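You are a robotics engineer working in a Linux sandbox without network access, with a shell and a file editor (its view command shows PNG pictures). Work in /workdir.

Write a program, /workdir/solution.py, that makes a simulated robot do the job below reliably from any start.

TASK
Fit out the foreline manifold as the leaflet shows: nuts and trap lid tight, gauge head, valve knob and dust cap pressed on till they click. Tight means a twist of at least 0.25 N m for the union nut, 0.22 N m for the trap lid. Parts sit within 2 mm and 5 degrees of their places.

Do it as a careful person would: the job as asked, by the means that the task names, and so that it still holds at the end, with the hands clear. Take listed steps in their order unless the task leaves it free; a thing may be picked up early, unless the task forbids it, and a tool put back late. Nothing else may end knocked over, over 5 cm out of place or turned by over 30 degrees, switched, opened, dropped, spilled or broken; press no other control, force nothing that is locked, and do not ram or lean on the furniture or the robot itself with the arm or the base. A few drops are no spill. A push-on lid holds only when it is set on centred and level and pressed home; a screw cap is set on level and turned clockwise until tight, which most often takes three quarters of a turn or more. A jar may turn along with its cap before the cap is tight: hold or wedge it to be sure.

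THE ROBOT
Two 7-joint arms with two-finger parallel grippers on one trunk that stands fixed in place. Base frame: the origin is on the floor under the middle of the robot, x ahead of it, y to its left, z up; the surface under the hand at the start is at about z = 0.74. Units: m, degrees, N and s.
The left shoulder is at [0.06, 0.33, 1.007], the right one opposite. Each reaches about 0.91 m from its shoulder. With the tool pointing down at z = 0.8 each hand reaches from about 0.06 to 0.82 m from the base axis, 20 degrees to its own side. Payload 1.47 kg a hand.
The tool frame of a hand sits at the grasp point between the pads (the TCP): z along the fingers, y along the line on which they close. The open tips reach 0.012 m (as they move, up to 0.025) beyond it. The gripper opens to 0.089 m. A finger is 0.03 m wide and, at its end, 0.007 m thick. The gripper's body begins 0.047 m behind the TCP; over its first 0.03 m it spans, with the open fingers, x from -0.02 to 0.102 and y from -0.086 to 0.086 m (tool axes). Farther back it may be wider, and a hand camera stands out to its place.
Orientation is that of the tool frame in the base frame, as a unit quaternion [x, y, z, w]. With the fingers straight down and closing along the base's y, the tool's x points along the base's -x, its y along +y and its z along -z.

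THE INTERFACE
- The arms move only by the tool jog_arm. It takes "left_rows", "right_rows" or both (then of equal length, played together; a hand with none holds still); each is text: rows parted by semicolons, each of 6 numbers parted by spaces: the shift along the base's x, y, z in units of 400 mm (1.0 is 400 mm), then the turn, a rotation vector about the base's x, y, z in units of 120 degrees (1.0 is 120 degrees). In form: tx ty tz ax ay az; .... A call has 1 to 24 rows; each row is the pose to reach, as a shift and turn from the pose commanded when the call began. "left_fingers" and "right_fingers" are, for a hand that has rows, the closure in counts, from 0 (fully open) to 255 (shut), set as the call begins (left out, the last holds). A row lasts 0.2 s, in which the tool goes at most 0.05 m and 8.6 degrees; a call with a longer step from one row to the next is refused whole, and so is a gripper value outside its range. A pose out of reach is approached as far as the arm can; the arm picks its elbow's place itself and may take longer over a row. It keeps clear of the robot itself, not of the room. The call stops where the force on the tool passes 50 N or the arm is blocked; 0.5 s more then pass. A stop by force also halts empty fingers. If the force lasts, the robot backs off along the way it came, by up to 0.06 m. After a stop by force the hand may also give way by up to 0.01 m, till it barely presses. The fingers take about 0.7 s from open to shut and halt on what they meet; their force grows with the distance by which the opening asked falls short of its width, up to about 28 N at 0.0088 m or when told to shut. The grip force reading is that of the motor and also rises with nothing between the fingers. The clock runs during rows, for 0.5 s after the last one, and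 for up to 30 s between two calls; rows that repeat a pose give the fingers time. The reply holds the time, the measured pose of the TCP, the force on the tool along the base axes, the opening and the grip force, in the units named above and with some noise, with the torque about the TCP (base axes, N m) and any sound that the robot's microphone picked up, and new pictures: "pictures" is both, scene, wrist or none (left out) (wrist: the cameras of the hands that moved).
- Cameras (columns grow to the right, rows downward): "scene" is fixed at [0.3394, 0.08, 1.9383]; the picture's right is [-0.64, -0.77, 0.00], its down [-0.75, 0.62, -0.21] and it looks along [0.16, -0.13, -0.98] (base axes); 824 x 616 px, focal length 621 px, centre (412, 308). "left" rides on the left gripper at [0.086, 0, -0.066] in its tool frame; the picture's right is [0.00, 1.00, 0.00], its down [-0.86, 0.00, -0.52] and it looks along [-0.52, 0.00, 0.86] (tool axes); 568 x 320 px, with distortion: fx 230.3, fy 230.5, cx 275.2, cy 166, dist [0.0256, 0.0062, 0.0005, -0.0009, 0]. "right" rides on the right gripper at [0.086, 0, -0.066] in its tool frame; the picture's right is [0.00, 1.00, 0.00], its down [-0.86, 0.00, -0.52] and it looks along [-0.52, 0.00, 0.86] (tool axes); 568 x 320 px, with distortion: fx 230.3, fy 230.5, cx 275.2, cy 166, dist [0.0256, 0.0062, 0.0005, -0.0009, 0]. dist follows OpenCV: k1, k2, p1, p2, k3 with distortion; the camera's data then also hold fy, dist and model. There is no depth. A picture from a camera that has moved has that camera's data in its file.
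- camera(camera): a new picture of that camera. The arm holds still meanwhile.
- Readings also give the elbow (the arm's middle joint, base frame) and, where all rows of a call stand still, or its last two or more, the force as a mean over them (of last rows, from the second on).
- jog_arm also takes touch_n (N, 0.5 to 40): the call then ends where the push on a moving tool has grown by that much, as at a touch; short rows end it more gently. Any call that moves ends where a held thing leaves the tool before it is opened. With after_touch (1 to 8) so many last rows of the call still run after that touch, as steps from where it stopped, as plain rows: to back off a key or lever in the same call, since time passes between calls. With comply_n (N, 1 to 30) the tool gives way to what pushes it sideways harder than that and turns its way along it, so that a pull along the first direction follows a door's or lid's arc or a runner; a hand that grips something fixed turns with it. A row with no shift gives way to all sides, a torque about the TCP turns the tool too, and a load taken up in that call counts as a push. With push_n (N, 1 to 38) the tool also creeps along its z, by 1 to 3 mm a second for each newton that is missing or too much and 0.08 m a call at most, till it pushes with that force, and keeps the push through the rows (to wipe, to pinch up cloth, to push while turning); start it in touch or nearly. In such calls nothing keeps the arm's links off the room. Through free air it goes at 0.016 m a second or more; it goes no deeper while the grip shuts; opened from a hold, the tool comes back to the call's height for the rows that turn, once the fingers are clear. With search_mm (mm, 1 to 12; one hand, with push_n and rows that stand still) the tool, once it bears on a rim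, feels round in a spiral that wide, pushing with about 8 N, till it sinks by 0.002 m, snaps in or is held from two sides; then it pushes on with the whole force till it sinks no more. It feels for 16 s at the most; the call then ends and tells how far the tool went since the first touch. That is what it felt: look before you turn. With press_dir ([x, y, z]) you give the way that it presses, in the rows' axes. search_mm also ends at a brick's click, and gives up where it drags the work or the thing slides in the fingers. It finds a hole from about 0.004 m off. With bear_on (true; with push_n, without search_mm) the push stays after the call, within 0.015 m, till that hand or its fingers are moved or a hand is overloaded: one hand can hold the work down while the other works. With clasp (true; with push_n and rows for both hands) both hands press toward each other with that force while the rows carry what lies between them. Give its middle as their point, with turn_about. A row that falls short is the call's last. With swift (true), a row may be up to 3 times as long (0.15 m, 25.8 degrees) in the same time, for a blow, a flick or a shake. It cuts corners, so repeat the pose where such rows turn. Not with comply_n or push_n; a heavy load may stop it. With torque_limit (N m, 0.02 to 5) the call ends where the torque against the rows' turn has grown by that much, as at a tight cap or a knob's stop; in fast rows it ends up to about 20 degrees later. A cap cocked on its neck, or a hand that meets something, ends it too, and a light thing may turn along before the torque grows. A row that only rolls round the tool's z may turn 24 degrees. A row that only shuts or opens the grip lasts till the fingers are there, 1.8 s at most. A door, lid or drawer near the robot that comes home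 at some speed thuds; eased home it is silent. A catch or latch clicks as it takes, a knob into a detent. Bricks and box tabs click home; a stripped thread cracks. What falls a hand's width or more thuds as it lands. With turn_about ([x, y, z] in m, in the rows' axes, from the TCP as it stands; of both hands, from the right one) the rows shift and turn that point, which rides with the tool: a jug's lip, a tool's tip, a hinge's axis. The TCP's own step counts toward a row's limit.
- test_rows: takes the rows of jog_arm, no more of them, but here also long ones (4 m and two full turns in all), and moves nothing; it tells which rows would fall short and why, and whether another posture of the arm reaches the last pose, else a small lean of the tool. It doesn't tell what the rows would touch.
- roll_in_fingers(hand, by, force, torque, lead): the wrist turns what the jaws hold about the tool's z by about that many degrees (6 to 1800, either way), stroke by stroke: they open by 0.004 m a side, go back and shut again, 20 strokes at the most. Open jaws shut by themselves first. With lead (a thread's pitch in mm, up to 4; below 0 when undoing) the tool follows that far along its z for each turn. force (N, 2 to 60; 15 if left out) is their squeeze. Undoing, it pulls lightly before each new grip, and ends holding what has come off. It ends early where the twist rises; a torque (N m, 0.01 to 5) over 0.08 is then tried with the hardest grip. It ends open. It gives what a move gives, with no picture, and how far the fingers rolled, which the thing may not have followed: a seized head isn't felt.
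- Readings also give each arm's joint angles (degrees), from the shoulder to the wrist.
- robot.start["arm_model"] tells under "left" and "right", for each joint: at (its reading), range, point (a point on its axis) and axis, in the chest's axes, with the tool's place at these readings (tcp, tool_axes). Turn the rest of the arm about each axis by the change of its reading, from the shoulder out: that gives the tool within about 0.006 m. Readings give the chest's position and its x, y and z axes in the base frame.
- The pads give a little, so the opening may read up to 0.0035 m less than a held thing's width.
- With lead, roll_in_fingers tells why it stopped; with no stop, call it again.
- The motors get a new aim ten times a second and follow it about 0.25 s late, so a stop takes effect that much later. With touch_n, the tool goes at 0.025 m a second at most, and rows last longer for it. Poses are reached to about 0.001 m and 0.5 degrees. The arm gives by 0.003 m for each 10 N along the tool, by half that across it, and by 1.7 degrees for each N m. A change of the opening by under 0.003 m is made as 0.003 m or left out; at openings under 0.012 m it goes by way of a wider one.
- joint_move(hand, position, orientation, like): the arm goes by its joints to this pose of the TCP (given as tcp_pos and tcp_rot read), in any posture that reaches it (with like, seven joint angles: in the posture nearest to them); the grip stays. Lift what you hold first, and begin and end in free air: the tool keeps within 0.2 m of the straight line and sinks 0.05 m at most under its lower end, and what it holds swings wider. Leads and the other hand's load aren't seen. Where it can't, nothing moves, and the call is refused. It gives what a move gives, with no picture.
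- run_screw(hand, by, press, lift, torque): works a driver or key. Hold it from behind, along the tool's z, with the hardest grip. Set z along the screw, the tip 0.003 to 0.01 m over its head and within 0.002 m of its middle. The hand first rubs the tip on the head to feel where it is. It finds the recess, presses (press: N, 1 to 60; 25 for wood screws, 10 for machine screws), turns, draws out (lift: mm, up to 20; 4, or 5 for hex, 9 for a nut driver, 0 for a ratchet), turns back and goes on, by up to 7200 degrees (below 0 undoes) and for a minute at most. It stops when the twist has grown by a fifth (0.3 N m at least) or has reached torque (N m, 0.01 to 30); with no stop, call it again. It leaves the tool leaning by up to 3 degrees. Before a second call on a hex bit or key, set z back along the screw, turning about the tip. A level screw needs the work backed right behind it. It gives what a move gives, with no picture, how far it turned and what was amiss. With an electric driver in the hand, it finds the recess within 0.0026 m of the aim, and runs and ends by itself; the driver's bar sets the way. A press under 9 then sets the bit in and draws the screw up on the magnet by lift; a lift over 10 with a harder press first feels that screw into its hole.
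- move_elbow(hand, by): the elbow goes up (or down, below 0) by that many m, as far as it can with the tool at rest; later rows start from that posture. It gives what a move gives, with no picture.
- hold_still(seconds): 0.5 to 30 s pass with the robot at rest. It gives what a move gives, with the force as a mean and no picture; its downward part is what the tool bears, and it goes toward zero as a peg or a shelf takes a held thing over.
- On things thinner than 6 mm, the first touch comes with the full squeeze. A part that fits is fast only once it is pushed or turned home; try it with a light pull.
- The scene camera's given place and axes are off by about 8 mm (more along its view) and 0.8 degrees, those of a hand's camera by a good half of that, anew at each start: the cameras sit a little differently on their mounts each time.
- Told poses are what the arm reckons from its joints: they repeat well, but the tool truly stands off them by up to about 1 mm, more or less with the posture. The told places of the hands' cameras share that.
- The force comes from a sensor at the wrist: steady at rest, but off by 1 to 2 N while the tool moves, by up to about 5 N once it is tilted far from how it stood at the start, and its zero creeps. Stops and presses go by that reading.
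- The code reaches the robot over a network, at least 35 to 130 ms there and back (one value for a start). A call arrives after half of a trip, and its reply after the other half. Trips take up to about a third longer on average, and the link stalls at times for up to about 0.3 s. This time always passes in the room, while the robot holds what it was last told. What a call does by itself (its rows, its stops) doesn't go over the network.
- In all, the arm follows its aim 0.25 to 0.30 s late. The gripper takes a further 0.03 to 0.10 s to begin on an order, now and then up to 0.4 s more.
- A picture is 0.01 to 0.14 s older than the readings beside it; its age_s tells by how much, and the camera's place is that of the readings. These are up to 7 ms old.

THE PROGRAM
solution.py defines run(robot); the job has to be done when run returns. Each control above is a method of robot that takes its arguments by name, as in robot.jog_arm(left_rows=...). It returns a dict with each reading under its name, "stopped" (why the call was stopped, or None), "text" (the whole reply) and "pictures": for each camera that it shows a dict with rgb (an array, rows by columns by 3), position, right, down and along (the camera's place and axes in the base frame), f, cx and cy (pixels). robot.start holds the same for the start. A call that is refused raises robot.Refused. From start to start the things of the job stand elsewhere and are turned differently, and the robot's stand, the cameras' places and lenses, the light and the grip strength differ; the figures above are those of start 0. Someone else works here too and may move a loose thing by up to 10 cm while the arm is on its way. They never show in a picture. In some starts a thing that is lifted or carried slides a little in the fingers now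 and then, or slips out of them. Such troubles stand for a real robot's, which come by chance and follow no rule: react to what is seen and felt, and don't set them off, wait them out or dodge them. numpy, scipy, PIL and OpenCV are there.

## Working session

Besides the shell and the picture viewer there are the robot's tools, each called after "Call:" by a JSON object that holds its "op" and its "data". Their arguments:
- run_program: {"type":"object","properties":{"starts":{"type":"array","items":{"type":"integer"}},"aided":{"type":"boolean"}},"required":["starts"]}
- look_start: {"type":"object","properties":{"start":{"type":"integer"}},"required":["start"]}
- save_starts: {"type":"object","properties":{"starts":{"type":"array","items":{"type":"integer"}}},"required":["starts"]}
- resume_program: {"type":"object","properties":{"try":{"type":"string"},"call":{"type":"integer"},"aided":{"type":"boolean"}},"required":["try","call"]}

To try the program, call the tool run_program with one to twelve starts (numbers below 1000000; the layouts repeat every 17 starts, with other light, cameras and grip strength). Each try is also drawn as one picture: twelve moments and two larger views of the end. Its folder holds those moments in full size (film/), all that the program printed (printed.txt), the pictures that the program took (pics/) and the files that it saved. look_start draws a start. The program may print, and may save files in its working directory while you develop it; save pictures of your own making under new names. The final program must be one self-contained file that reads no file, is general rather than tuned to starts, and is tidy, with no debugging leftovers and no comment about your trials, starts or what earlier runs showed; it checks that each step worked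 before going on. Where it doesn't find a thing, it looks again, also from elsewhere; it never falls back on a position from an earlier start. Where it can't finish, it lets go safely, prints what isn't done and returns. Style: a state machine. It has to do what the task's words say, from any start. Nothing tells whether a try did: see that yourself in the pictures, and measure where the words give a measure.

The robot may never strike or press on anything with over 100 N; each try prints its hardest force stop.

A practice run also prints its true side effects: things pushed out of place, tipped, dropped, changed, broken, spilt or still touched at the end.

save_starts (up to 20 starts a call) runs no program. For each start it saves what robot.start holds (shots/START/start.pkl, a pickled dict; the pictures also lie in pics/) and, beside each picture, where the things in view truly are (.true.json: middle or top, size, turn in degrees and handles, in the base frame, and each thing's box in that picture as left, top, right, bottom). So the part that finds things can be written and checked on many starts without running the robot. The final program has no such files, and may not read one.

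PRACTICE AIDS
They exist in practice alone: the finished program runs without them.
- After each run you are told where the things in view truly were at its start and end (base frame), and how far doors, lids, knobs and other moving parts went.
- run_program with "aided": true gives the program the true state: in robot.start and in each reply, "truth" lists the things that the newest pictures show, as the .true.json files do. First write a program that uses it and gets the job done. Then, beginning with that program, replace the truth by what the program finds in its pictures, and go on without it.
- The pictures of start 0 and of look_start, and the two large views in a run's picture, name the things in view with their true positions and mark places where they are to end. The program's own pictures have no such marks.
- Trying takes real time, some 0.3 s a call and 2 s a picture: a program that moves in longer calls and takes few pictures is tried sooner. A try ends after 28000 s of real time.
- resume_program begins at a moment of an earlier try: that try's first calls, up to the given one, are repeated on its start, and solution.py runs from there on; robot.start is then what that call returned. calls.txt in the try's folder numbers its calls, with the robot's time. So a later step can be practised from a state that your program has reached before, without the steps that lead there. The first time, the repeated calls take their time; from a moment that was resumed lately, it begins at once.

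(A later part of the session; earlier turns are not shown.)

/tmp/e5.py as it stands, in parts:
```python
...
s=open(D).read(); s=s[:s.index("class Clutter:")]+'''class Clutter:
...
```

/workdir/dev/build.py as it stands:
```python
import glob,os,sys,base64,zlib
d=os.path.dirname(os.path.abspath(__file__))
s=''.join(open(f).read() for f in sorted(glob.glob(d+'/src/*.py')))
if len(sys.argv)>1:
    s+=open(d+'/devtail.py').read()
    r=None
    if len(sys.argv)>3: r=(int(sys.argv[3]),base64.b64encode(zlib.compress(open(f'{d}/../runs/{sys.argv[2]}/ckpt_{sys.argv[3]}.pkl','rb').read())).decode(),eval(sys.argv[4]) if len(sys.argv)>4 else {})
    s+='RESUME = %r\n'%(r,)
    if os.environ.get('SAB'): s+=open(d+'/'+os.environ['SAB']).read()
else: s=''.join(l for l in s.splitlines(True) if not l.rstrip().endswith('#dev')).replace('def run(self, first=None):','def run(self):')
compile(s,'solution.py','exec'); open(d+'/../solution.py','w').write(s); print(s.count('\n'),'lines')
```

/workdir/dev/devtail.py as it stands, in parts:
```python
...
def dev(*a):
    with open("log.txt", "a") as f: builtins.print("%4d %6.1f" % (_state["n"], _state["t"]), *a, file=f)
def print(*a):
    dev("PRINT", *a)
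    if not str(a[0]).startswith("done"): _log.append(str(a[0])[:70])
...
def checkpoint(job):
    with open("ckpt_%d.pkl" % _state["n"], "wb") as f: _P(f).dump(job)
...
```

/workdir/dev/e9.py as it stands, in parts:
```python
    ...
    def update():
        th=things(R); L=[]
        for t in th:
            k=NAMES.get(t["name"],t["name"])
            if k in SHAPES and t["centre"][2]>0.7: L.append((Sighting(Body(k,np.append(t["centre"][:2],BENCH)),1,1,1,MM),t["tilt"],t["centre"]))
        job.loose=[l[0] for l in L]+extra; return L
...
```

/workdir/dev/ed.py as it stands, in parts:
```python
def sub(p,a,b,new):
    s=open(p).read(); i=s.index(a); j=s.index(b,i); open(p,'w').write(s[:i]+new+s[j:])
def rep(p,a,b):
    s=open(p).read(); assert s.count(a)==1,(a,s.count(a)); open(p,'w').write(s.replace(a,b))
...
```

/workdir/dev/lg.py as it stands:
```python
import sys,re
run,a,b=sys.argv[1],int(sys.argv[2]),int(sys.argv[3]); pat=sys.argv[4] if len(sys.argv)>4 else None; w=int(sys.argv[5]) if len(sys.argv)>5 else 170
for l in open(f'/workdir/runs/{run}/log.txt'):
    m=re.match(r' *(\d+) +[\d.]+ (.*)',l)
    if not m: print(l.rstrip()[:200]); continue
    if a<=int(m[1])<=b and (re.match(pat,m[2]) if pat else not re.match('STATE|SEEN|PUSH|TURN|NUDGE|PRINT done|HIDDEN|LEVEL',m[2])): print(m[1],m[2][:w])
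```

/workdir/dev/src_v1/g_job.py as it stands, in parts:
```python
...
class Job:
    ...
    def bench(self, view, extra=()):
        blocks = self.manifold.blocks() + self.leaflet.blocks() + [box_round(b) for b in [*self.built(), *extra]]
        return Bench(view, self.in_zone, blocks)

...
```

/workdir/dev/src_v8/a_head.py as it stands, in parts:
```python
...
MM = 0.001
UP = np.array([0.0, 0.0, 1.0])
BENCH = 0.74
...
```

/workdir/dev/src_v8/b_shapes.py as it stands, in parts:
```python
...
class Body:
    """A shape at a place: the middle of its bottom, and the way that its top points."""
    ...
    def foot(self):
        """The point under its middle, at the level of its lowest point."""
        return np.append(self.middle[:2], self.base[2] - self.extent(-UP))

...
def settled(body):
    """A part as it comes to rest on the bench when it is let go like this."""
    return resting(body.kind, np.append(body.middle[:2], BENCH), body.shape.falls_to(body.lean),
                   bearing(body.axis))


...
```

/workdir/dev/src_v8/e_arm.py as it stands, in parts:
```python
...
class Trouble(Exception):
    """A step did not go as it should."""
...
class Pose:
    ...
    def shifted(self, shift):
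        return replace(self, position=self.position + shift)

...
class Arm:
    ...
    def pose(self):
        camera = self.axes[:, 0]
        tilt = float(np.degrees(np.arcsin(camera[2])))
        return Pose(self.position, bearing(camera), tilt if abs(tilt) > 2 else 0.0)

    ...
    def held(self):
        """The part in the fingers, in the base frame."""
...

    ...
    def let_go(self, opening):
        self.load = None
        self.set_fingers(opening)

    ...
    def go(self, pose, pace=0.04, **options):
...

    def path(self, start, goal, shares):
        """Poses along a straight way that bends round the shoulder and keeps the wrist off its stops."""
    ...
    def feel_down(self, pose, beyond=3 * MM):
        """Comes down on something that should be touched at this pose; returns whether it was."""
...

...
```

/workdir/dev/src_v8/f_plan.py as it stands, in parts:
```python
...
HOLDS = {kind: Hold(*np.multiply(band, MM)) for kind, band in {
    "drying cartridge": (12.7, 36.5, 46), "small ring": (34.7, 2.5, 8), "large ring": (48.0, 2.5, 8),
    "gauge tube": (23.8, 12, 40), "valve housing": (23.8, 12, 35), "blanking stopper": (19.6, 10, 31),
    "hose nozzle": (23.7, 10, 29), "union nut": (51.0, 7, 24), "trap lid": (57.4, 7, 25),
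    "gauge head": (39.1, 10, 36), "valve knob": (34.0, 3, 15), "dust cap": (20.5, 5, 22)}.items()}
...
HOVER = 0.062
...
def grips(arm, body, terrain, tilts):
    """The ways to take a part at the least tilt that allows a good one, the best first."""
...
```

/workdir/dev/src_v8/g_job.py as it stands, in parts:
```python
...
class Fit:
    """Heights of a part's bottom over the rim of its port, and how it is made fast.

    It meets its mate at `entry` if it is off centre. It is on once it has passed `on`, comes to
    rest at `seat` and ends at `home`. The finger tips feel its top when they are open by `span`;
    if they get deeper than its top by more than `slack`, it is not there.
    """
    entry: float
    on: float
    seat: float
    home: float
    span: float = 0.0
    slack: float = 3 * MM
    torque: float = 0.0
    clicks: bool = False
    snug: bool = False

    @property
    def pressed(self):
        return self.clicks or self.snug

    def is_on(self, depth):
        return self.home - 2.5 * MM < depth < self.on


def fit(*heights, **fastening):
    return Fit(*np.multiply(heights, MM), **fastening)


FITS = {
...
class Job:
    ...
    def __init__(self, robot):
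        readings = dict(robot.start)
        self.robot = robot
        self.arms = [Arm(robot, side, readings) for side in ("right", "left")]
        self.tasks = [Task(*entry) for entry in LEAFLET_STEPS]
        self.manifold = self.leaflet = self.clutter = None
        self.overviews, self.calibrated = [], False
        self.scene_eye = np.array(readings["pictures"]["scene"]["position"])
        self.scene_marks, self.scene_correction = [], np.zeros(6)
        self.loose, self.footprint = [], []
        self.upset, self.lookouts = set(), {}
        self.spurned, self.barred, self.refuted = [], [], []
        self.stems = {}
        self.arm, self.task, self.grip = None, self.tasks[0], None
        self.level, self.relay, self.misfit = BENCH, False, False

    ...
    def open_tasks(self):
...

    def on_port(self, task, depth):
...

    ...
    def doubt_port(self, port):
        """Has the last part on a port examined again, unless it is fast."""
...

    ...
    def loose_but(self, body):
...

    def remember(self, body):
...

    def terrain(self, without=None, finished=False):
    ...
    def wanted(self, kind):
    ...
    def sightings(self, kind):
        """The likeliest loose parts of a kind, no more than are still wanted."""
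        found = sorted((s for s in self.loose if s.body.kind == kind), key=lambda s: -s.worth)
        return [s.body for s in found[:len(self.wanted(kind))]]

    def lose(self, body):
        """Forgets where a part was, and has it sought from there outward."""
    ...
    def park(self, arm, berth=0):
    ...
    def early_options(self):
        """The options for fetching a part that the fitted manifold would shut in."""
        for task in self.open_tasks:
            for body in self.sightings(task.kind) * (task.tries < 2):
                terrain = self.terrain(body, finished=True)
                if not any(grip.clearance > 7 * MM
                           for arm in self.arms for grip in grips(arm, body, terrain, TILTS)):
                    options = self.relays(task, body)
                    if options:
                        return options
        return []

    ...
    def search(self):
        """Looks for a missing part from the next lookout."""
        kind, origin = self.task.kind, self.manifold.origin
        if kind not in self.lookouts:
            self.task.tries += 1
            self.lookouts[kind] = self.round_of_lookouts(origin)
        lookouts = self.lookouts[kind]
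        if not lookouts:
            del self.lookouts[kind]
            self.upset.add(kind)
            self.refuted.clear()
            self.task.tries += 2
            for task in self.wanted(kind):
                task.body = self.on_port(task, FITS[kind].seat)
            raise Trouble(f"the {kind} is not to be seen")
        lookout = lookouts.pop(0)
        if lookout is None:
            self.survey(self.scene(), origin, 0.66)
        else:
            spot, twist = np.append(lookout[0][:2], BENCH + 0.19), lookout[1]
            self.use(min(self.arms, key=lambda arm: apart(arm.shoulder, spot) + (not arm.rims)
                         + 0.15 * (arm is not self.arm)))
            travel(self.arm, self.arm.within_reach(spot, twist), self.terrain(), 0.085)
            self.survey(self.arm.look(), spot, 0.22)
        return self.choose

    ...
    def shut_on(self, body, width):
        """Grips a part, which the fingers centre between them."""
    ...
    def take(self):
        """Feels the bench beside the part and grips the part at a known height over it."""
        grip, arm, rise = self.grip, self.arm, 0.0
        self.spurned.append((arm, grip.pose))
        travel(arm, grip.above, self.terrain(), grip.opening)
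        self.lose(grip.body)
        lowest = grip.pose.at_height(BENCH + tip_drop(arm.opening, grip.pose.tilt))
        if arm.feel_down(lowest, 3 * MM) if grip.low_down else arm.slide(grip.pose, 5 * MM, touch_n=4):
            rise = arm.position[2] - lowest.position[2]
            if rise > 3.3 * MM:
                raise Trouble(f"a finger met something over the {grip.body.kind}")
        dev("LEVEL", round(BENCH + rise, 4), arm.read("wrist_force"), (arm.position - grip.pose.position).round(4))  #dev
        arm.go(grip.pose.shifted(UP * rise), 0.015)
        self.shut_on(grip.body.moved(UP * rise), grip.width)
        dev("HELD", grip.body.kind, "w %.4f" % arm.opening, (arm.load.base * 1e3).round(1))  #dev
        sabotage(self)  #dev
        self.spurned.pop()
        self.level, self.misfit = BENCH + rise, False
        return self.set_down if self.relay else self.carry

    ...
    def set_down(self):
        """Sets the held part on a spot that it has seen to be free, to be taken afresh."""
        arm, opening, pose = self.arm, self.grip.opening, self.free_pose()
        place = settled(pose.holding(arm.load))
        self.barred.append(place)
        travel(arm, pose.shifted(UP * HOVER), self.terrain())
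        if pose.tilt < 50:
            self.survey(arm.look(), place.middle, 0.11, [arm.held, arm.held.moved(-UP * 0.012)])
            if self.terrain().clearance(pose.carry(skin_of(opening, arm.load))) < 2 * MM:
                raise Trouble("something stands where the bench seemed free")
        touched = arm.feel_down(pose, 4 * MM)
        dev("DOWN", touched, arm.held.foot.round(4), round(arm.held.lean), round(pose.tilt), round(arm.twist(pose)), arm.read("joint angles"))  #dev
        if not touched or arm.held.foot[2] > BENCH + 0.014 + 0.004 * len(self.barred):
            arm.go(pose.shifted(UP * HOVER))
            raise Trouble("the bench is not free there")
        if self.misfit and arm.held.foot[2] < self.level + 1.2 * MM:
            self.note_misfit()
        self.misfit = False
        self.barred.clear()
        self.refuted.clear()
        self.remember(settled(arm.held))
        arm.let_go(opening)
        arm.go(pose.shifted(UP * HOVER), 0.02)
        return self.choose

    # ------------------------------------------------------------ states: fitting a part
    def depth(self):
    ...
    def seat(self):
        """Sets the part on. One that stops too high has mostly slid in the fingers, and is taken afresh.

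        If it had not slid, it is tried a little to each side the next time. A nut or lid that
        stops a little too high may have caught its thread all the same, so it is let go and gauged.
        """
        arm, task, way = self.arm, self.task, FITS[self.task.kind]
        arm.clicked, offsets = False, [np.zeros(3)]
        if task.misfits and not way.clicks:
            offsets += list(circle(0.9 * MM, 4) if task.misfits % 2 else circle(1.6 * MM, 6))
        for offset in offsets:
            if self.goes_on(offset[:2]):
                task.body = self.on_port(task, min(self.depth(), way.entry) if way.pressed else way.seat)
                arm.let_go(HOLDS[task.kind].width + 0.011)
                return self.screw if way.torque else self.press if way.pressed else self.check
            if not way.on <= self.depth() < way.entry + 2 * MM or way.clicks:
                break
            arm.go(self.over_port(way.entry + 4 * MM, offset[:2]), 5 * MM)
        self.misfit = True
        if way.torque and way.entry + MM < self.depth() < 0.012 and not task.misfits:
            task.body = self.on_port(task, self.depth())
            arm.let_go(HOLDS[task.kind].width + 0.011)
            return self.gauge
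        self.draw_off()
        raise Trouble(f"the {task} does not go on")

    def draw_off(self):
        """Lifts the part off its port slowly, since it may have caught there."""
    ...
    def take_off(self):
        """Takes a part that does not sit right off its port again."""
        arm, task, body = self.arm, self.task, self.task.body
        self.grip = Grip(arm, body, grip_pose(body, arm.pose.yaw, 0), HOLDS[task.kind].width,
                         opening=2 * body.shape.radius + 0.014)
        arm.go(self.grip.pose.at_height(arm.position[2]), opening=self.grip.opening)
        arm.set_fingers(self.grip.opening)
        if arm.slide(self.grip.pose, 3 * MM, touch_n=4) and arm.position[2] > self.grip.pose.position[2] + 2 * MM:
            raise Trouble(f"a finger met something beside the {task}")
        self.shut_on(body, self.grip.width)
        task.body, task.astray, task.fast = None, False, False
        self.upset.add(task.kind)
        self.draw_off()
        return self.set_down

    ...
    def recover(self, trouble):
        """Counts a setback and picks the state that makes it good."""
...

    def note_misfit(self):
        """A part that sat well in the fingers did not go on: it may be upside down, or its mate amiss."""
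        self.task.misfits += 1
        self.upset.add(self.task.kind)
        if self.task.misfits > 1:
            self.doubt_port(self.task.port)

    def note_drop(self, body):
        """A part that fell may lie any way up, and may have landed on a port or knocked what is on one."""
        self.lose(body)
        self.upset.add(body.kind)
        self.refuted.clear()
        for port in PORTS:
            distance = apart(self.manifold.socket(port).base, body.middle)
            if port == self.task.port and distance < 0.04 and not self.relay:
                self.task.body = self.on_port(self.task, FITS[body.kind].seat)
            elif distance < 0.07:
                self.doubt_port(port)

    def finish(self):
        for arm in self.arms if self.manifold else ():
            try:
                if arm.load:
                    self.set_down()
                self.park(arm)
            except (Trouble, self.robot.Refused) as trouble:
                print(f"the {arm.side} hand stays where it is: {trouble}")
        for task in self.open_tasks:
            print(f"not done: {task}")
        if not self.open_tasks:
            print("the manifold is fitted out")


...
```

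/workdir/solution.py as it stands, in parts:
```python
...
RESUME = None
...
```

```bash
cd /workdir/dev; cat m1.py; python m1.py 024 025 026 031 032 | cut -c1-170 | head -120
```

```text
import glob,re,numpy as np,sys
ok={}
for f in sorted(sum([glob.glob('../runs/%s_start*/log.txt'%r) for r in sys.argv[1:]],[])):
    L=[l for l in open(f).read().split('\n')]; level=None
    for i,l in enumerate(L):
        if ' LEVEL ' in l: level=float(l.split()[3])
        m=re.search(r'SEAT (.*?) \[(.*?)\] depth (\S+) \[(.*?)\]',l)
        if m:
            kind=m[1]; off=np.array(m[4].split(),float); d=float(m[3])
            nxt=[x for x in L[i+1:i+40] if 'PRINT' in x or ' SEAT ' in x or 'STATE' in x][0]
            if 'does not go on' in nxt or ' SEAT ' in nxt or 'gauge' in nxt.split('STATE')[-1][:7]:
                dn=[x for x in L[i+1:i+60] if ' DOWN ' in x][:1]
                z=float(re.search(r'\[(.*?)\]',dn[0])[1].split()[2]) if dn and 'does not' in nxt else np.nan
                print(f[8:20],l.split()[0],kind,m[2],'depth',d,off,'slide %.1f'%((z-level)*1e3),nxt.split()[2:4])
            else: ok.setdefault(kind,[]).append((d,*off))
for k,v in ok.items():
    v=np.array(v); r=np.hypot(v[:,1],v[:,2]); print(k,len(v),'depth',np.percentile(v[:,0],[0,5,50,95,100]),'mean',v[:,1:].mean(0).round(2),'sd',v[:,1:].std(0).round(2),'r',np.percentile(r,[50,90,100]).round(2))
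024_start103 512 trap lid 0. 0. depth 2.0 [-0.09 -0.31] slide 5.2 ['PRINT', 'setback:']
024_start104 245 small ring 0. 0. depth -1.2 [-0.34 -0.17] slide 0.1 ['PRINT', 'setback:']
024_start105 141 small ring 0. 0. depth -1.4 [ 0.27 -0.12] slide 0.1 ['PRINT', 'setback:']
024_start106 194 small ring 0. 0. depth -1.1 [ 0.62 -0.1 ] slide -0.1 ['PRINT', 'setback:']
024_start107 348 blanking stopper 0. 0. depth 12.8 [1.06 0.43] slide 7.4 ['PRINT', 'setback:']
024_start107 505 union nut 0. 0. depth 3.5 [0.06 0.18] slide 9.8 ['PRINT', 'setback:']
025_start113 214 small ring 0. 0. depth -0.9 [ 0.48 -0.04] slide 0.2 ['PRINT', 'setback:']
025_start118 255 small ring 0. 0. depth -1.4 [-0.05 -0.18] slide 0.2 ['PRINT', 'setback:']
025_start118 349 gauge tube 0. 0. depth 8.6 [-0.23  0.41] slide 3.4 ['PRINT', 'setback:']
025_start121 177 small ring 0. 0. depth 0.2 [-0.43 -0.31] slide 0.1 ['PRINT', 'setback:']
025_start127 550 union nut 0. 0. depth 4.5 [-0.04 -0.24] slide nan ['STATE', 'gauge']
026_start130 376 valve housing 0. 0. depth 8.4 [ 0.75 -0.61] slide 3.2 ['PRINT', 'setback:']
026_start130 569 union nut 0. 0. depth -0.3 [-0.03 -0.18] slide nan ['STATE', 'gauge']
026_start131 444 union nut 0. 0. depth -0.9 [-0.54  0.57] slide nan ['STATE', 'gauge']
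026_start133 324 hose nozzle 0. 0. depth 9.5 [-0.4 -0.2] slide 4.5 ['PRINT', 'setback:']
026_start133 347 hose nozzle 0. 0. depth 7.3 [ 0.1  -0.03] slide 2.1 ['PRINT', 'setback:']
026_start134 357 blanking stopper 0. 0. depth 10.1 [0.25 0.23] slide 5.1 ['PRINT', 'setback:']
026_start134 718 gauge head 0. 0. depth 71.8 [-0.16 -0.83] slide 17.8 ['PRINT', 'setback:']
026_start135 291 blanking stopper 0. 0. depth 9.7 [0.61 0.34] slide 4.3 ['PRINT', 'setback:']
026_start135 383 hose nozzle 0. 0. depth 6.4 [ 0.41 -0.02] slide 1.3 ['PRINT', 'setback:']
026_start135 404 hose nozzle 0. 0. depth 7.5 [0.5  0.04] slide 2.6 ['PRINT', 'setback:']
031_start140 337 hose nozzle 0. 0. depth 9.1 [-0.05 -0.01] slide 4.1 ['PRINT', 'setback:']
031_start142 289 blanking stopper 0. 0. depth 7.7 [ 0.12 -0.27] slide 2.6 ['PRINT', 'setback:']
031_start142 337 hose nozzle 0. 0. depth 8.6 [3.54 0.82] slide 1.0 ['PRINT', 'setback:']
031_start142 546 union nut 0. 0. depth 3.3 [-0.22 -0.42] slide nan ['STATE', 'gauge']
031_start142 670 gauge head 0. 0. depth 72.6 [ 0.66 -0.39] slide 17.7 ['PRINT', 'setback:']
031_start142 689 gauge head 0. 0. depth 55.9 [ 0.24 -0.56] slide 0.0 ['PRINT', 'setback:']
031_start144 236 small ring 0. 0. depth -1.3 [0.24 0.29] slide -0.6 ['PRINT', 'setback:']
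031_start145 183 small ring 0. 0. depth -1.4 [ 0.13 -0.3 ] slide 0.0 ['PRINT', 'setback:']
031_start149 490 union nut 0. 0. depth 2.7 [-0.14  0.72] slide nan ['STATE', 'gauge']
032_start152 634 union nut 0. 0. depth -0.8 [-0.32 -0.25] slide nan ['STATE', 'gauge']
032_start160 376 hose nozzle 0. 0. depth 6.7 [ 1.4  -0.24] slide 9.2 ['PRINT', 'setback:']
032_start160 430 hose nozzle 0. 0. depth 0.8 [0.47 0.24] slide -4.9 ['PRINT', 'setback:']
032_start161 340 small ring 0. 0. depth -0.2 [0.76 0.6 ] slide -0.3 ['PRINT', 'setback:']
032_start161 381 small ring 0. 0. depth -1.1 [0.23 0.01] slide nan ['SEAT', 'small']
032_start161 385 small ring 0.9 0.  depth -1.0 [ 0.63 -0.19] slide nan ['SEAT', 'small']
032_start161 389 small ring 0.  0.9 depth -0.8 [-0.03  0.54] slide nan ['SEAT', 'small']
032_start162 500 union nut 0. 0. depth 6.5 [-0.21 -1.02] slide nan ['STATE', 'gauge']
drying cartridge 60 depth [-4.8 -3.9 -2.8 -1.9 -1.8] mean [ 0.09 -0.03] sd [0.31 0.31] r [0.39 0.63 0.98]
small ring 237 depth [-3.  -2.8 -2.3 -1.7 -1.5] mean [ 0.13 -0.02] sd [0.26 0.31] r [0.38 0.64 1.19]
large ring 59 depth [-3.5  -3.2  -2.8  -1.79 -1.6 ] mean [-0.07 -0.11] sd [0.28 0.3 ] r [0.4  0.59 0.77]
valve housing 58 depth [4.2   4.67  5.05  5.615 5.9  ] mean [0.34 0.08] sd [0.33 0.32] r [0.48 0.89 1.04]
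blanking stopper 58 depth [4.    4.7   5.    5.515 5.7  ] mean [0.32 0.1 ] sd [0.32 0.35] r [0.52 0.79 1.1 ]
hose nozzle 57 depth [4.4  4.7  5.   5.52 5.7 ] mean [0.22 0.05] sd [0.29 0.36] r [0.44 0.71 1.13]
gauge tube 56 depth [4.6   4.775 5.1   5.5   5.8  ] mean [0.3  0.16] sd [0.33 0.37] r [0.58 0.81 1.21]
union nut 215 depth [-3.6  -3.2  -2.7  -1.97 -1.2 ] mean [-0.07 -0.05] sd [0.22 0.31] r [0.31 0.56 1.33]
trap lid 55 depth [-3.5  -3.26 -2.7  -1.77 -1.2 ] mean [-0.17  0.02] sd [0.31 0.36] r [0.42 0.82 1.  ]
gauge head 54 depth [54.2   54.465 55.35  56.735 60.4  ] mean [0.21 0.14] sd [0.34 0.52] r [0.55 1.03 1.4 ]
valve knob 54 depth [41.8   41.965 48.9   49.735 50.8  ] mean [ 0.74 -0.16] sd [0.44 0.56] r [0.92 1.59 2.06]
dust cap 54 depth [35.6   35.865 36.35  36.8   39.5  ] mean [0.28 0.01] sd [0.4  0.47] r [0.56 1.01 1.41]
```

```bash
cd /workdir/dev; rm -rf src_v9; cat > /tmp/e1.py <<'EOF'
import sys; sys.path.insert(0,'/workdir/dev')
from ed import *
# faint knob sightings wait for a whole search
rep(D,'''    @property
    def convincing(self):''','''    @property
    def faint(self):
        """Anything dark looks a little like the knob."""
        return self.body.kind == "valve knob" and self.worth < min(0.98, 0.25 + self.share)

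    @property
    def convincing(self):''')
rep(G,'''        self.upset, self.lookouts = set(), {}''','''        self.upset, self.elusive, self.lookouts = set(), set(), {}''')
rep(G,'''        """The likeliest loose parts of a kind, no more than are still wanted."""
        found = sorted((s for s in self.loose if s.body.kind == kind), key=lambda s: -s.worth)
        return [s.body for s in found[:len(self.wanted(kind))]]''','''        """The likeliest loose parts of a kind, no more than are wanted; faint ones only after a vain search."""
        found = [s for s in self.loose if s.body.kind == kind and (kind in self.elusive or not s.faint)]
        return [s.body for s in sorted(found, key=lambda s: -s.worth)[:len(self.wanted(kind))]]''')
rep(G,'''            self.upset.add(kind)
            self.refuted.clear()
            self.task.tries += 2''','''            self.upset.add(kind)
            self.elusive.add(kind)
            self.refuted.clear()
            self.task.tries += 2''')
# misfits
rep(G,'''        self.level, self.relay, self.misfit = BENCH, False, False''','''        self.level, self.relay, self.proud = BENCH, False, None''')
rep(G,'''        self.level, self.misfit = BENCH + rise, False''','''        self.level, self.proud = BENCH + rise, None''')
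rep(G,'''        touched = arm.feel_down(pose, 4 * MM)
''','''        touched = arm.feel_down(pose, 0.014)
''')
rep(G,'''        if self.misfit and arm.held.foot[2] < self.level + 1.2 * MM:
            self.note_misfit()
        self.misfit = False
        self.barred.clear()
        self.refuted.clear()
        self.remember(settled(arm.held))
        arm.let_go(opening)
        arm.go(pose.shifted(UP * HOVER), 0.02)
        return self.choose
''','''        body, clings = arm.held, self.judge_misfit(arm.held.foot[2] - self.level)
        self.refuted.clear()
        self.remember(settled(body))
        arm.let_go(opening)
        if clings:
            self.shut_on(body, self.grip.width)
            self.loose = self.loose_but(body)
        else:
            self.barred.clear()
        arm.go(pose.shifted(UP * HOVER), 0.02)
        return self.set_down if clings else self.choose

    def judge_misfit(self, rise):
        """Learns why a part stood proud on its port from how high it meets the bench.

        If as high, it has only slid in the fingers. Otherwise it may be upside down, or its mate
        amiss. Returns whether it is so much higher that its mate seems to cling to it.
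        """
        proud, self.proud = self.proud, None
        if proud is None or 1.2 * MM < rise < proud + 4 * MM:
            return False
        self.task.misfits += 1
        self.upset.add(self.task.kind)
        self.doubt_port(self.task.port)
        return rise > 4 * MM
''')
sub(G,'''    def note_misfit(self):''','''    def note_drop(self''','')
rep(G,'''        If it had not slid, it is tried a little to each side the next time. A nut or lid that
        stops a little too high may have caught its thread all the same, so it is let go and gauged.''','''        If it had not slid, it is tried a little to each side the next time. One that may have
        caught all the same is let go and gauged.''')
rep(G,'''        self.misfit = True
        if way.torque and way.entry + MM < self.depth() < 0.012 and not task.misfits:''','''        self.proud = self.depth() - way.seat
        if way.may_have_caught(self.depth()) and not task.misfits and not NOCATCH:''')
rep(G,'''        return self.home - 2.5 * MM < depth < self.on
''','''        return self.home - 2.5 * MM < depth < self.on

    def may_have_caught(self, depth):
        if self.torque:
            return self.entry + MM < depth < 0.012
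        return not self.pressed and self.on <= depth < self.entry - 0.3 * MM
''')
rep(G,'''        task.body, task.astray, task.fast = None, False, False
        self.upset.add(task.kind)
''','''        task.body, task.astray, task.fast = None, False, False
        self.upset.add(task.kind)
        self.proud = 0.0
''')
sub(G,'''    def finish(self):''','''        for task in self.open_tasks:
            print(f"not done''','''    def withdraw(self):
        """Sets down what is still held and takes the hands away."""
        if self.arm and self.arm.load:
            self.set_down()
        for arm in self.arms:
            self.park(arm)

    def finish(self):
        for _ in range(5 if self.manifold else 0):
            try:
                self.withdraw()
                break
            except (Trouble, self.robot.Refused) as trouble:
                print(f"setback: {trouble}")
                self.recover(trouble)
''')
EOF
python /tmp/e1.py; cat ed.py; grep -n "misfit" src/g_job.py; cat devtail.py | head -70
```

```text
def sub(p,a,b,new):
    s=open(p).read(); i=s.index(a); j=s.index(b,i); open(p,'w').write(s[:i]+new+s[j:])
def rep(p,a,b):
    s=open(p).read(); assert s.count(a)==1,(a,s.count(a)); open(p,'w').write(s.replace(a,b))
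A,B,C,D,E,F,G=('src/'+n+'.py' for n in 'a_head b_shapes c_view d_find e_arm f_plan g_job'.split())
78:    misfits: int = 0
563:        body, clings = arm.held, self.judge_misfit(arm.held.foot[2] - self.level)
575:    def judge_misfit(self, rise):
584:        self.task.misfits += 1
630:        if task.misfits and not way.clicks:
631:            offsets += list(circle(0.9 * MM, 4) if task.misfits % 2 else circle(1.6 * MM, 6))
641:        if way.may_have_caught(self.depth()) and not task.misfits and not NOCATCH:


import builtins, pickle, time, traceback
_log = []; _state = {"t": 0.0, "n": 0}
np.set_printoptions(precision=4, suppress=True, linewidth=250, legacy="1.25")
def dev(*a):
    with open("log.txt", "a") as f: builtins.print("%4d %6.1f" % (_state["n"], _state["t"]), *a, file=f)
def print(*a):
    dev("PRINT", *a)
    if not str(a[0]).startswith("done"): _log.append(str(a[0])[:70])
class Proxy:
    def __init__(s, r): s.r = r; s.start = r.start; s.Refused = r.Refused
    def __getattr__(s, name):
        def call(**k):
            if time.time() - _state.setdefault("t0", time.time()) > LIMIT: raise RuntimeError("dev time limit")
            q = getattr(s.r, name)(**k); _state["n"] += 1; _state["t"] = q.get("t", _state["t"])
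            h = "left" if "left_rows" in k else "right" if "right_rows" in k else k.get("hand")
            extra = [l for l in q["text"].split("\n") if not l.startswith(("left_", "right_", "chest", "t:", "left joints", "right joints", "truth", "taken"))]
            with open("calls.log", "a") as f:
                builtins.print(_state["n"], _state["t"], name, {a: (b.count(";") + 1 if a.endswith("rows") else b) for a, b in k.items()},
                    *([q[h + "_" + n] for n in ("tcp_pos", "tcp_rot", "wrist_force", "wrist_torque", "grip_width", "joint angles", "elbow")] if h else []), extra or "", file=f)
            if q.get("truth"):
                with open("truth.log", "a") as f: builtins.print(_state["n"], [(t["name"], t["centre"], t.get("tilt")) for t in (q["truth"]["things"] if isinstance(q["truth"], dict) else q["truth"])], file=f)
            if any("heard" in l or "out of reach" in l for l in extra): dev("TEXT", extra)
            return q
        return call
import io, base64, zlib
class _P(pickle.Pickler):
    def persistent_id(s, o):
        if isinstance(o, Proxy): return "ROBOT"
        if isinstance(o, View): return "NONE"
        if isinstance(o, dict) and "rgb" in o: return "NONE"
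        if isinstance(o, type) and o.__module__ == Job.__module__: return o.__name__
def checkpoint(job):
    with open("ckpt_%d.pkl" % _state["n"], "wb") as f: _P(f).dump(job)
def restore(data, robot):
    class U(pickle.Unpickler):
        def persistent_load(s, k): return robot if k == "ROBOT" else None if k == "NONE" else globals()[k]
    return U(io.BytesIO(zlib.decompress(base64.b64decode(data)))).load()
SABOTAGE = None; LIMIT = 2700
def sabotage(job):
    if SABOTAGE: SABOTAGE(job)
def run(robot):
    robot = Proxy(robot); first = None; t0 = time.time()
    if RESUME and robot.start["t"] > 1:
        job = restore(RESUME[1], robot); _state["n"] = RESUME[0]; first = job.choose
        job.__dict__.setdefault('clutter', Clutter(job.manifold))
        for k, v in RESUME[2].items(): job.__dict__.setdefault(k, v)
    else: job = Job(robot)
    try: job.run(first)
    except Exception: dev(traceback.format_exc()); _log.append(traceback.format_exc()[-300:])
    dev("REAL", time.time() - t0)
    builtins.print("done %d; " % sum(t.done for t in job.tasks), " | ".join([l for l in _log if not l.startswith("not done")][-5:]))
```

```bash
cd /workdir/dev; cat > /tmp/e2.py <<'EOF'
import sys; sys.path.insert(0,'/workdir/dev')
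from ed import *
rep(G,'''        if self.arm and self.arm.load:
            self.set_down()
        for arm''','''        while self.arm and self.arm.load:
            self.set_down()
        for arm''')
rep(G,' and not NOCATCH:',' and not getattr(self, "nocatch", 0):')
rep('devtail.py','''def checkpoint(job):
''','''def checkpoint(job):
    if job.open_tasks and getattr(job, "stop_step", 99) < job.open_tasks[0].step: raise RuntimeError("stop")
''')
EOF
python /tmp/e2.py; python build.py dev 032_start160 363 '{"elusive": set(), "proud": None, "nocatch": 1, "stop_step": 4}'
```

```text
2512 lines
```

Call:
{"op": "resume_program", "data": {"try": "032_start160", "call": 363}}

```text
start 160: the program ran to its end; ended at 838 s after 73 calls; force stops 0; side effects: none; picture: runs/033_start160/film.png
truly, at the start (base frame, m): small centring ring middle [0.733, 0.126, 0.745], turned 5.0 degrees; gauge tube middle [0.547, -0.325, 0.766], turned 134.0 degrees; small centring ring middle [0.767, -0.104, 0.745], turned -95.0 degrees; valve housing middle [0.54, -0.25, 0.763], turned 51.0 degrees; small centring ring middle [0.591, -0.082, 0.745], turned -13.0 degrees; blanking stopper middle [0.573, -0.435, 0.756], turned -169.0 degrees; small centring ring middle [0.563, 0.008, 0.745], turned -89.0 degrees; hose nozzle middle [0.745, -0.29, 0.765], turned -95.0 degrees; drying cartridge middle [0.536, 0.256, 0.763], turned -55.0 degrees; large centring ring middle [0.598, 0.13, 0.745], turned -56.0 degrees; union nut middle [0.621, 0.284, 0.752], turned 72.0 degrees; union nut middle [0.737, 0.225, 0.752], turned 138.0 degrees; union nut middle [0.491, -0.016, 0.752], turned -100.0 degrees; union nut middle [0.49, -0.105, 0.752], turned -178.0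 degrees; gauge head middle [0.483, 0.082, 0.758], turned -100.0 degrees; valve knob middle [0.472, -0.454, 0.748], turned -150.0 degrees
truly, at the end (base frame, m): small centring ring middle [0.675, -0.21, 0.792], turned -61.0 degrees; gauge tube middle [0.675, -0.05, 0.821], turned -41.0 degrees; small centring ring middle [0.675, -0.29, 0.792], turned -44.0 degrees; valve housing middle [0.676, -0.13, 0.818], turned 22.0 degrees; small centring ring middle [0.675, -0.13, 0.792], turned 105.0 degrees; blanking stopper middle [0.676, -0.21, 0.811], turned -136.0 degrees; small centring ring middle [0.675, -0.05, 0.792], turned -53.0 degrees; hose nozzle middle [0.675, -0.29, 0.82], turned -159.0 degrees; drying cartridge middle [0.676, 0.032, 0.797], turned -26.0 degrees; large centring ring middle [0.675, 0.032, 0.81], turned -55.0 degrees; union nut middle [0.621, 0.284, 0.752], turned 72.0 degrees; union nut middle [0.737, 0.225, 0.752], turned 138.0 degrees; union nut middle [0.491, -0.016, 0.752], turned -100.0 degrees; union nut middle [0.49, -0.105, 0.752], turned -178.0 degrees; gauge head middle [0.483, 0.082, 0.758], turned -100.0 degrees; dust cap middle [0.506, -0.396, 0.752], turned -12.0 degrees
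done 10;  ~~~~~~~~~^^^^^^
  File "solution.py", line 2492, in checkpoint
    if job.open_tasks and getattr(job, "stop_step", 99) < job.open_tasks[0].step: raise RuntimeError("stop")
                                                                                  ^^^^^^^^^^^^^^^^^^^^^^^^^^
RuntimeError: stop
```

```bash
cd /workdir/dev; python lg.py 033_start160 355 470 'CHOSE|SEAT|DOWN|PRINT|HELD|LEVEL|AGAIN|TOP|ASTRAY|CHECK' 190 | head -60
```

```text
363 CHOSE hose nozzle on the pump port right [ 0.7458 -0.2886  0.74  ] lean 0 yaw -27 tilt 0 clr 6.0 cost 10.5  0
366 AGAIN [-0.2 -1.1  0. ] 6.0
369 LEVEL 0.7402 [-0.1  0.1  1. ] [ 0.0004 -0.0002 -0.013 ]
371 HELD hose nozzle w 0.0241 [ 0.7 -0.1 35.1]
376 SEAT hose nozzle [0. 0.] depth 4.7 [ 0.23 -0.31]
380 CHECK hose nozzle [ 0.04 -0.24  0.12] lean 0.5 q 0.48
380 PRINT done: hose nozzle on the pump port
380 CHOSE gauge tube on the gauge port right [ 0.6199 -0.2769  0.74  ] lean 103 yaw 363 tilt 35 clr 8.8 cost 31.0 relay 35
382 AGAIN [ 0.8 -0.9  0. ] 7.2
386 LEVEL 0.74 [ 0.7 -0.6  0.9] [ 0.0004  0.0001 -0.0068]
388 HELD gauge tube w 0.0542 [-0.2 24.9 12.8]
396 DOWN True [ 0.5502 -0.2747  0.743 ] 103 35 0 [  9.9  21.6  -4.2 150.2  -3.3 -27.1   3.4]
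398 CHOSE gauge tube on the gauge port right [ 0.5502 -0.2747  0.74  ] lean 103 yaw 97 tilt -30 clr 10.2 cost 10.3 relay 62
401 AGAIN [8.8 0.1 0. ] 11.8
405 LEVEL 0.7401 [-0.1  0.   0.9] [ 0.0001 -0.0001 -0.005 ]
407 HELD gauge tube w 0.0234 [-23.4  -0.   25.9]
416 DOWN True [ 0.5316 -0.2566  0.7397] 11 62 -122 [ 34.6  57.5  -9.2  75.3 -29.7  98.2 146.9]
418 CHOSE gauge tube on the gauge port right [ 0.5316 -0.2566  0.74  ] lean 0 yaw -101 tilt 0 clr 47.9 cost 3.8  0
421 AGAIN [-0.3  1.7  0. ] 48.2
424 LEVEL 0.7403 [-0.3  0.3  1. ] [ 0.0003 -0.     -0.015 ]
426 HELD gauge tube w 0.0241 [ 0.3  0.1 37.2]
432 SEAT gauge tube [0. 0.] depth 5.1 [-0.34  0.45]
436 CHECK gauge tube [-0.    0.88 -0.15] lean 0.6 q 0.60
436 PRINT done: gauge tube on the gauge port
  File "solution.py", line 2508, in run
    try: job.run(first)
         ~~~~~~~^^^^^^^
  File "solution.py", line 1689, in run
    state = state()
  File "solution.py", line 1971, in choose
    checkpoint(self)  #dev
    ~~~~~~~~~~^^^^^^
  File "solution.py", line 2492, in checkpoint
    if job.open_tasks and getattr(job, "stop_step", 99) < job.open_tasks[0].step: raise RuntimeError("stop")
                                                                                  ^^^^^^^^^^^^^^^^^^^^^^^^^^
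RuntimeError: stop
```

```bash
cd /workdir/dev; cat > /tmp/e3.py <<'EOF'
import sys; sys.path.insert(0,'/workdir/dev')
from ed import *
rep('devtail.py','''        for k, v in RESUME[2].items(): job.__dict__.setdefault(k, v)
''','''        for k, v in RESUME[2].items(): job.__dict__.setdefault(k, v)
        if "setup" in RESUME[2]:
            job.arms[0].readings.update({k: v for k, v in robot.start.items() if k != "pictures"}); env = dict(globals(), job=job); exec(RESUME[2]["setup"], env); first = env["first"]
''')
EOF
python /tmp/e3.py
cat > setupA.txt <<'EOF'
arm = job.arm = job.arms[0]
job.task = next(t for t in job.tasks if t.kind == "hose nozzle")
body = job.sightings("hose nozzle")[0]
job.grip = grips(arm, body, job.terrain(body), [0])[0]
job.lose(body); job.relay = False; job.level = 0.7401
arm.load = Body("hose nozzle", np.array([-0.6, 0.1, 34.9]) * MM, UP @ arm.axes); arm.load_width = 0.0241
def first():
    dev("depth", job.depth())
    job.proud = job.depth() - 5 * MM
    if job.nocatch:
        job.draw_off(); raise Trouble("does not go on")
    job.task.body = job.on_port(job.task, job.depth())
    arm.let_go(HOLDS["hose nozzle"].width + 0.011)
    return job.gauge
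EOF
python build.py dev 032_start160 363 '{"elusive": set(), "proud": None, "nocatch": 1, "stop_step": 4, "setup": open("setupA.txt").read()}'; grep -n "^ *37[4-8]" ../runs/032_start160/calls.txt | cut -c1-150
```

```text
2514 lines
374:374 698.1 s jog_arm
375:375 699.1 s jog_arm
376:376 701.8 s jog_arm
377:377 702.8 s jog_arm
378:378 705.4 s jog_arm
```

Call:
{"op": "resume_program", "data": {"try": "032_start160", "call": 376}}

```text
start 160: the program ran to its end; ended at 1036 s after 166 calls; force stops 0; side effects: none; picture: runs/034_start160/film.png
truly, at the start (base frame, m): small centring ring middle [0.733, 0.126, 0.745], turned 5.0 degrees; gauge tube middle [0.547, -0.325, 0.766], turned 134.0 degrees; small centring ring middle [0.767, -0.104, 0.745], turned -95.0 degrees; valve housing middle [0.54, -0.25, 0.763], turned 51.0 degrees; small centring ring middle [0.591, -0.082, 0.745], turned -13.0 degrees; blanking stopper middle [0.573, -0.435, 0.756], turned -169.0 degrees; small centring ring middle [0.563, 0.008, 0.745], turned -89.0 degrees; hose nozzle middle [0.745, -0.29, 0.765], turned -95.0 degrees; drying cartridge middle [0.536, 0.256, 0.763], turned -55.0 degrees; large centring ring middle [0.598, 0.13, 0.745], turned -56.0 degrees; union nut middle [0.621, 0.284, 0.752], turned 72.0 degrees; union nut middle [0.737, 0.225, 0.752], turned 138.0 degrees; union nut middle [0.491, -0.016, 0.752], turned -100.0 degrees; union nut middle [0.49, -0.105, 0.752], turned -178.0 degrees; gauge head middle [0.483, 0.082, 0.758], turned -100.0 degrees; valve knob middle [0.472, -0.454, 0.748], turned -150.0 degrees
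truly, at the end (base frame, m): gauge tube middle [0.676, -0.05, 0.821], turned 156.0 degrees; valve housing middle [0.676, -0.13, 0.818], turned 22.0 degrees; small centring ring middle [0.675, -0.13, 0.792], turned 105.0 degrees; blanking stopper middle [0.676, -0.21, 0.811], turned -136.0 degrees; small centring ring middle [0.675, -0.05, 0.792], turned -53.0 degrees; hose nozzle middle [0.675, -0.291, 0.82], turned -109.0 degrees; drying cartridge middle [0.676, 0.032, 0.797], turned -26.0 degrees; large centring ring middle [0.675, 0.032, 0.81], turned -55.0 degrees; union nut middle [0.621, 0.284, 0.752], turned 72.0 degrees; union nut middle [0.737, 0.225, 0.752], turned 138.0 degrees; union nut middle [0.491, -0.016, 0.752], turned -100.0 degrees; union nut middle [0.49, -0.105, 0.752], turned -178.0 degrees; gauge head middle [0.483, 0.082, 0.758], turned -100.0 degrees; valve knob middle [0.472, -0.454, 0.748], turned -150.0 degrees; dust cap middle [0.506, -0.396, 0.752], turned -12.0 degrees; trap lid middle [0.675, -0.457, 0.761], turned -166.0 degrees
done 10;  setback: does not go on | setback: the small ring is not on its port | ~~~~~~~~~^^^^^^
  File "solution.py", line 2492, in checkpoint
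    if job.open_tasks and getattr(job, "stop_step", 99) < job.open_tasks[0].step: raise RuntimeError("stop")
                                                                                  ^^^^^^^^^^^^^^^^^^^^^^^^^^
RuntimeError: stop
```

```bash
cd /workdir/dev; python lg.py 034_start160 355 500 'depth|CHOSE|SEAT|DOWN|PRINT|HELD|AGAIN|TOP|ASTRAY|CHECK|STATE se[ta]' 190 | head -60;  python build.py dev 032_start160 363 '{"elusive": set(), "proud": None, "nocatch": 0, "stop_step": 4, "setup": open("setupA.txt").read()}'
```

```text
363 depth 0.006865306626098522
364 PRINT setback: does not go on
364 STATE set_down hose nozzle on the pump port right
369 DOWN True [ 0.55   -0.1841  0.7492] 1 0 -80 [ 23.3  23.7  -7.1 118.7   5.3  38.   76. ]
372 STATE set_down hose nozzle on the pump port right
376 DOWN True [0.568  0.1577 0.7413] 0 0 -80 [42.6 62.6  2.3 52.1 -1.8 65.3 80.2]
383 ASTRAY small ring [ 0.3 -8.6 -0.5] lean 11.9 q 0.36 seated 0.16
388 TOP small ring False depth -8.4
389 PRINT setback: the small ring is not on its port
395 ASTRAY large ring [-1.7  3.9  0.3] lean 7.2 q 0.49 seated 0.47
400 TOP large ring True depth -2.6
401 PRINT done: large ring on the trap port
408 ASTRAY small ring [ 0.1 -0.5 -1.8] lean 1.4 q 0.70 seated 0.72
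413 TOP small ring True depth -2.7
414 PRINT done: small ring on the gauge port
419 ASTRAY valve housing [ 0.9 -1.2  7.5] lean 1.0 q 0.59 seated 0.65
424 TOP valve housing True depth 4.9
425 PRINT done: valve housing on the vent port
430 ASTRAY blanking stopper [ 0.5 -3.6  8.2] lean 2.0 q 0.49 seated 0.59
435 TOP blanking stopper True depth 5.6
436 PRINT done: blanking stopper on the spare port
436 STATE search small ring on the pump port right
438 CHOSE small ring on the pump port right [ 0.5481 -0.1798  0.74  ] lean 0 yaw 47 tilt 0 clr 20.6 cost 4.1  0
441 AGAIN [-0.6  0.1  0. ] 20.5
446 HELD small ring w 0.0353 [ 0.4 -0.  26.7]
448 STATE seat small ring on the pump port right
451 SEAT small ring [0. 0.] depth -2.2 [-0.21  0.58]
455 CHECK small ring [-0.41  0.29 -0.04] lean 0.7 q 0.70
455 PRINT done: small ring on the pump port
455 CHOSE hose nozzle on the pump port right [0.568  0.1577 0.74  ] lean 0 yaw 94 tilt 0 clr 40.6 cost 3.8  0
459 AGAIN [-4.3  3.3  0. ] 41.8
464 HELD hose nozzle w 0.0241 [-0.5 -0.2 34.9]
467 STATE seat hose nozzle on the pump port right
470 SEAT hose nozzle [0. 0.] depth 5.1 [ 0.08 -0.6 ]
474 CHECK hose nozzle [ 0.25 -0.92  0.12] lean 0.5 q 0.51
474 PRINT done: hose nozzle on the pump port
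474 CHOSE gauge tube on the gauge port right [ 0.6207 -0.2781  0.74  ] lean 103 yaw 362 tilt 35 clr 8.3 cost 31.3 relay 35
476 AGAIN [-0.6 -0.   0. ] 8.1
482 HELD gauge tube w 0.0539 [-0. 25. 13.]
482 STATE set_down gauge tube on the gauge port right
490 DOWN True [ 0.5499 -0.2744  0.7425] 103 35 0 [ 14.5  21.9  -9.8 150.3  -7.4 -27.4   8. ]
492 CHOSE gauge tube on the gauge port right [ 0.5499 -0.2744  0.74  ] lean 103 yaw 96 tilt -30 clr 10.4 cost 10.2 relay 62
495 AGAIN [ 6.9 -0.1  0. ] 12.5
  File "solution.py", line 2510, in run
    try: job.run(first)
         ~~~~~~~^^^^^^^
  File "solution.py", line 1689, in run
    state = state()
  File "solution.py", line 1971, in choose
    checkpoint(self)  #dev
    ~~~~~~~~~~^^^^^^
  File "solution.py", line 2492, in checkpoint
    if job.open_tasks and getattr(job, "stop_step", 99) < job.open_tasks[0].step: raise RuntimeError("stop")
                                                                                  ^^^^^^^^^^^^^^^^^^^^^^^^^^
RuntimeError: stop

2514 lines
```

Call:
{"op": "resume_program", "data": {"try": "032_start160", "call": 376}}

```text
start 160: the program ran to its end; ended at 836 s after 62 calls; force stops 0; side effects: none; picture: runs/035_start160/film.png
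truly, at the start (base frame, m): small centring ring middle [0.733, 0.126, 0.745], turned 5.0 degrees; gauge tube middle [0.547, -0.325, 0.766], turned 134.0 degrees; small centring ring middle [0.767, -0.104, 0.745], turned -95.0 degrees; valve housing middle [0.54, -0.25, 0.763], turned 51.0 degrees; small centring ring middle [0.591, -0.082, 0.745], turned -13.0 degrees; blanking stopper middle [0.573, -0.435, 0.756], turned -169.0 degrees; small centring ring middle [0.563, 0.008, 0.745], turned -89.0 degrees; hose nozzle middle [0.745, -0.29, 0.765], turned -95.0 degrees; drying cartridge middle [0.536, 0.256, 0.763], turned -55.0 degrees; large centring ring middle [0.598, 0.13, 0.745], turned -56.0 degrees; union nut middle [0.621, 0.284, 0.752], turned 72.0 degrees; union nut middle [0.737, 0.225, 0.752], turned 138.0 degrees; union nut middle [0.491, -0.016, 0.752], turned -100.0 degrees; union nut middle [0.49, -0.105, 0.752], turned -178.0 degrees; gauge head middle [0.483, 0.082, 0.758], turned -100.0 degrees; valve knob middle [0.472, -0.454, 0.748], turned -150.0 degrees
truly, at the end (base frame, m): gauge tube middle [0.675, -0.05, 0.821], turned -175.0 degrees; small centring ring middle [0.676, -0.287, 0.794], turned -39.0 degrees; valve housing middle [0.676, -0.13, 0.818], turned 22.0 degrees; blanking stopper middle [0.676, -0.21, 0.811], turned -136.0 degrees; hose nozzle middle [0.675, -0.293, 0.821], turned -160.0 degrees; drying cartridge middle [0.676, 0.032, 0.797], turned -26.0 degrees; large centring ring middle [0.675, 0.032, 0.81], turned -55.0 degrees; union nut middle [0.621, 0.284, 0.752], turned 72.0 degrees; union nut middle [0.737, 0.225, 0.752], turned 138.0 degrees; union nut middle [0.491, -0.016, 0.752], turned -100.0 degrees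; union nut middle [0.49, -0.105, 0.752], turned -178.0 degrees; gauge head middle [0.483, 0.082, 0.758], turned -100.0 degrees; trap lid middle [0.675, -0.457, 0.761], turned -166.0 degrees; leaflet middle [0.92, -0.147, 0.873], turned -87.0 degrees
done 10;  ~~~~~~~~~^^^^^^
  File "solution.py", line 2492, in checkpoint
    if job.open_tasks and getattr(job, "stop_step", 99) < job.open_tasks[0].step: raise RuntimeError("stop")
                                                                                  ^^^^^^^^^^^^^^^^^^^^^^^^^^
RuntimeError: stop
```

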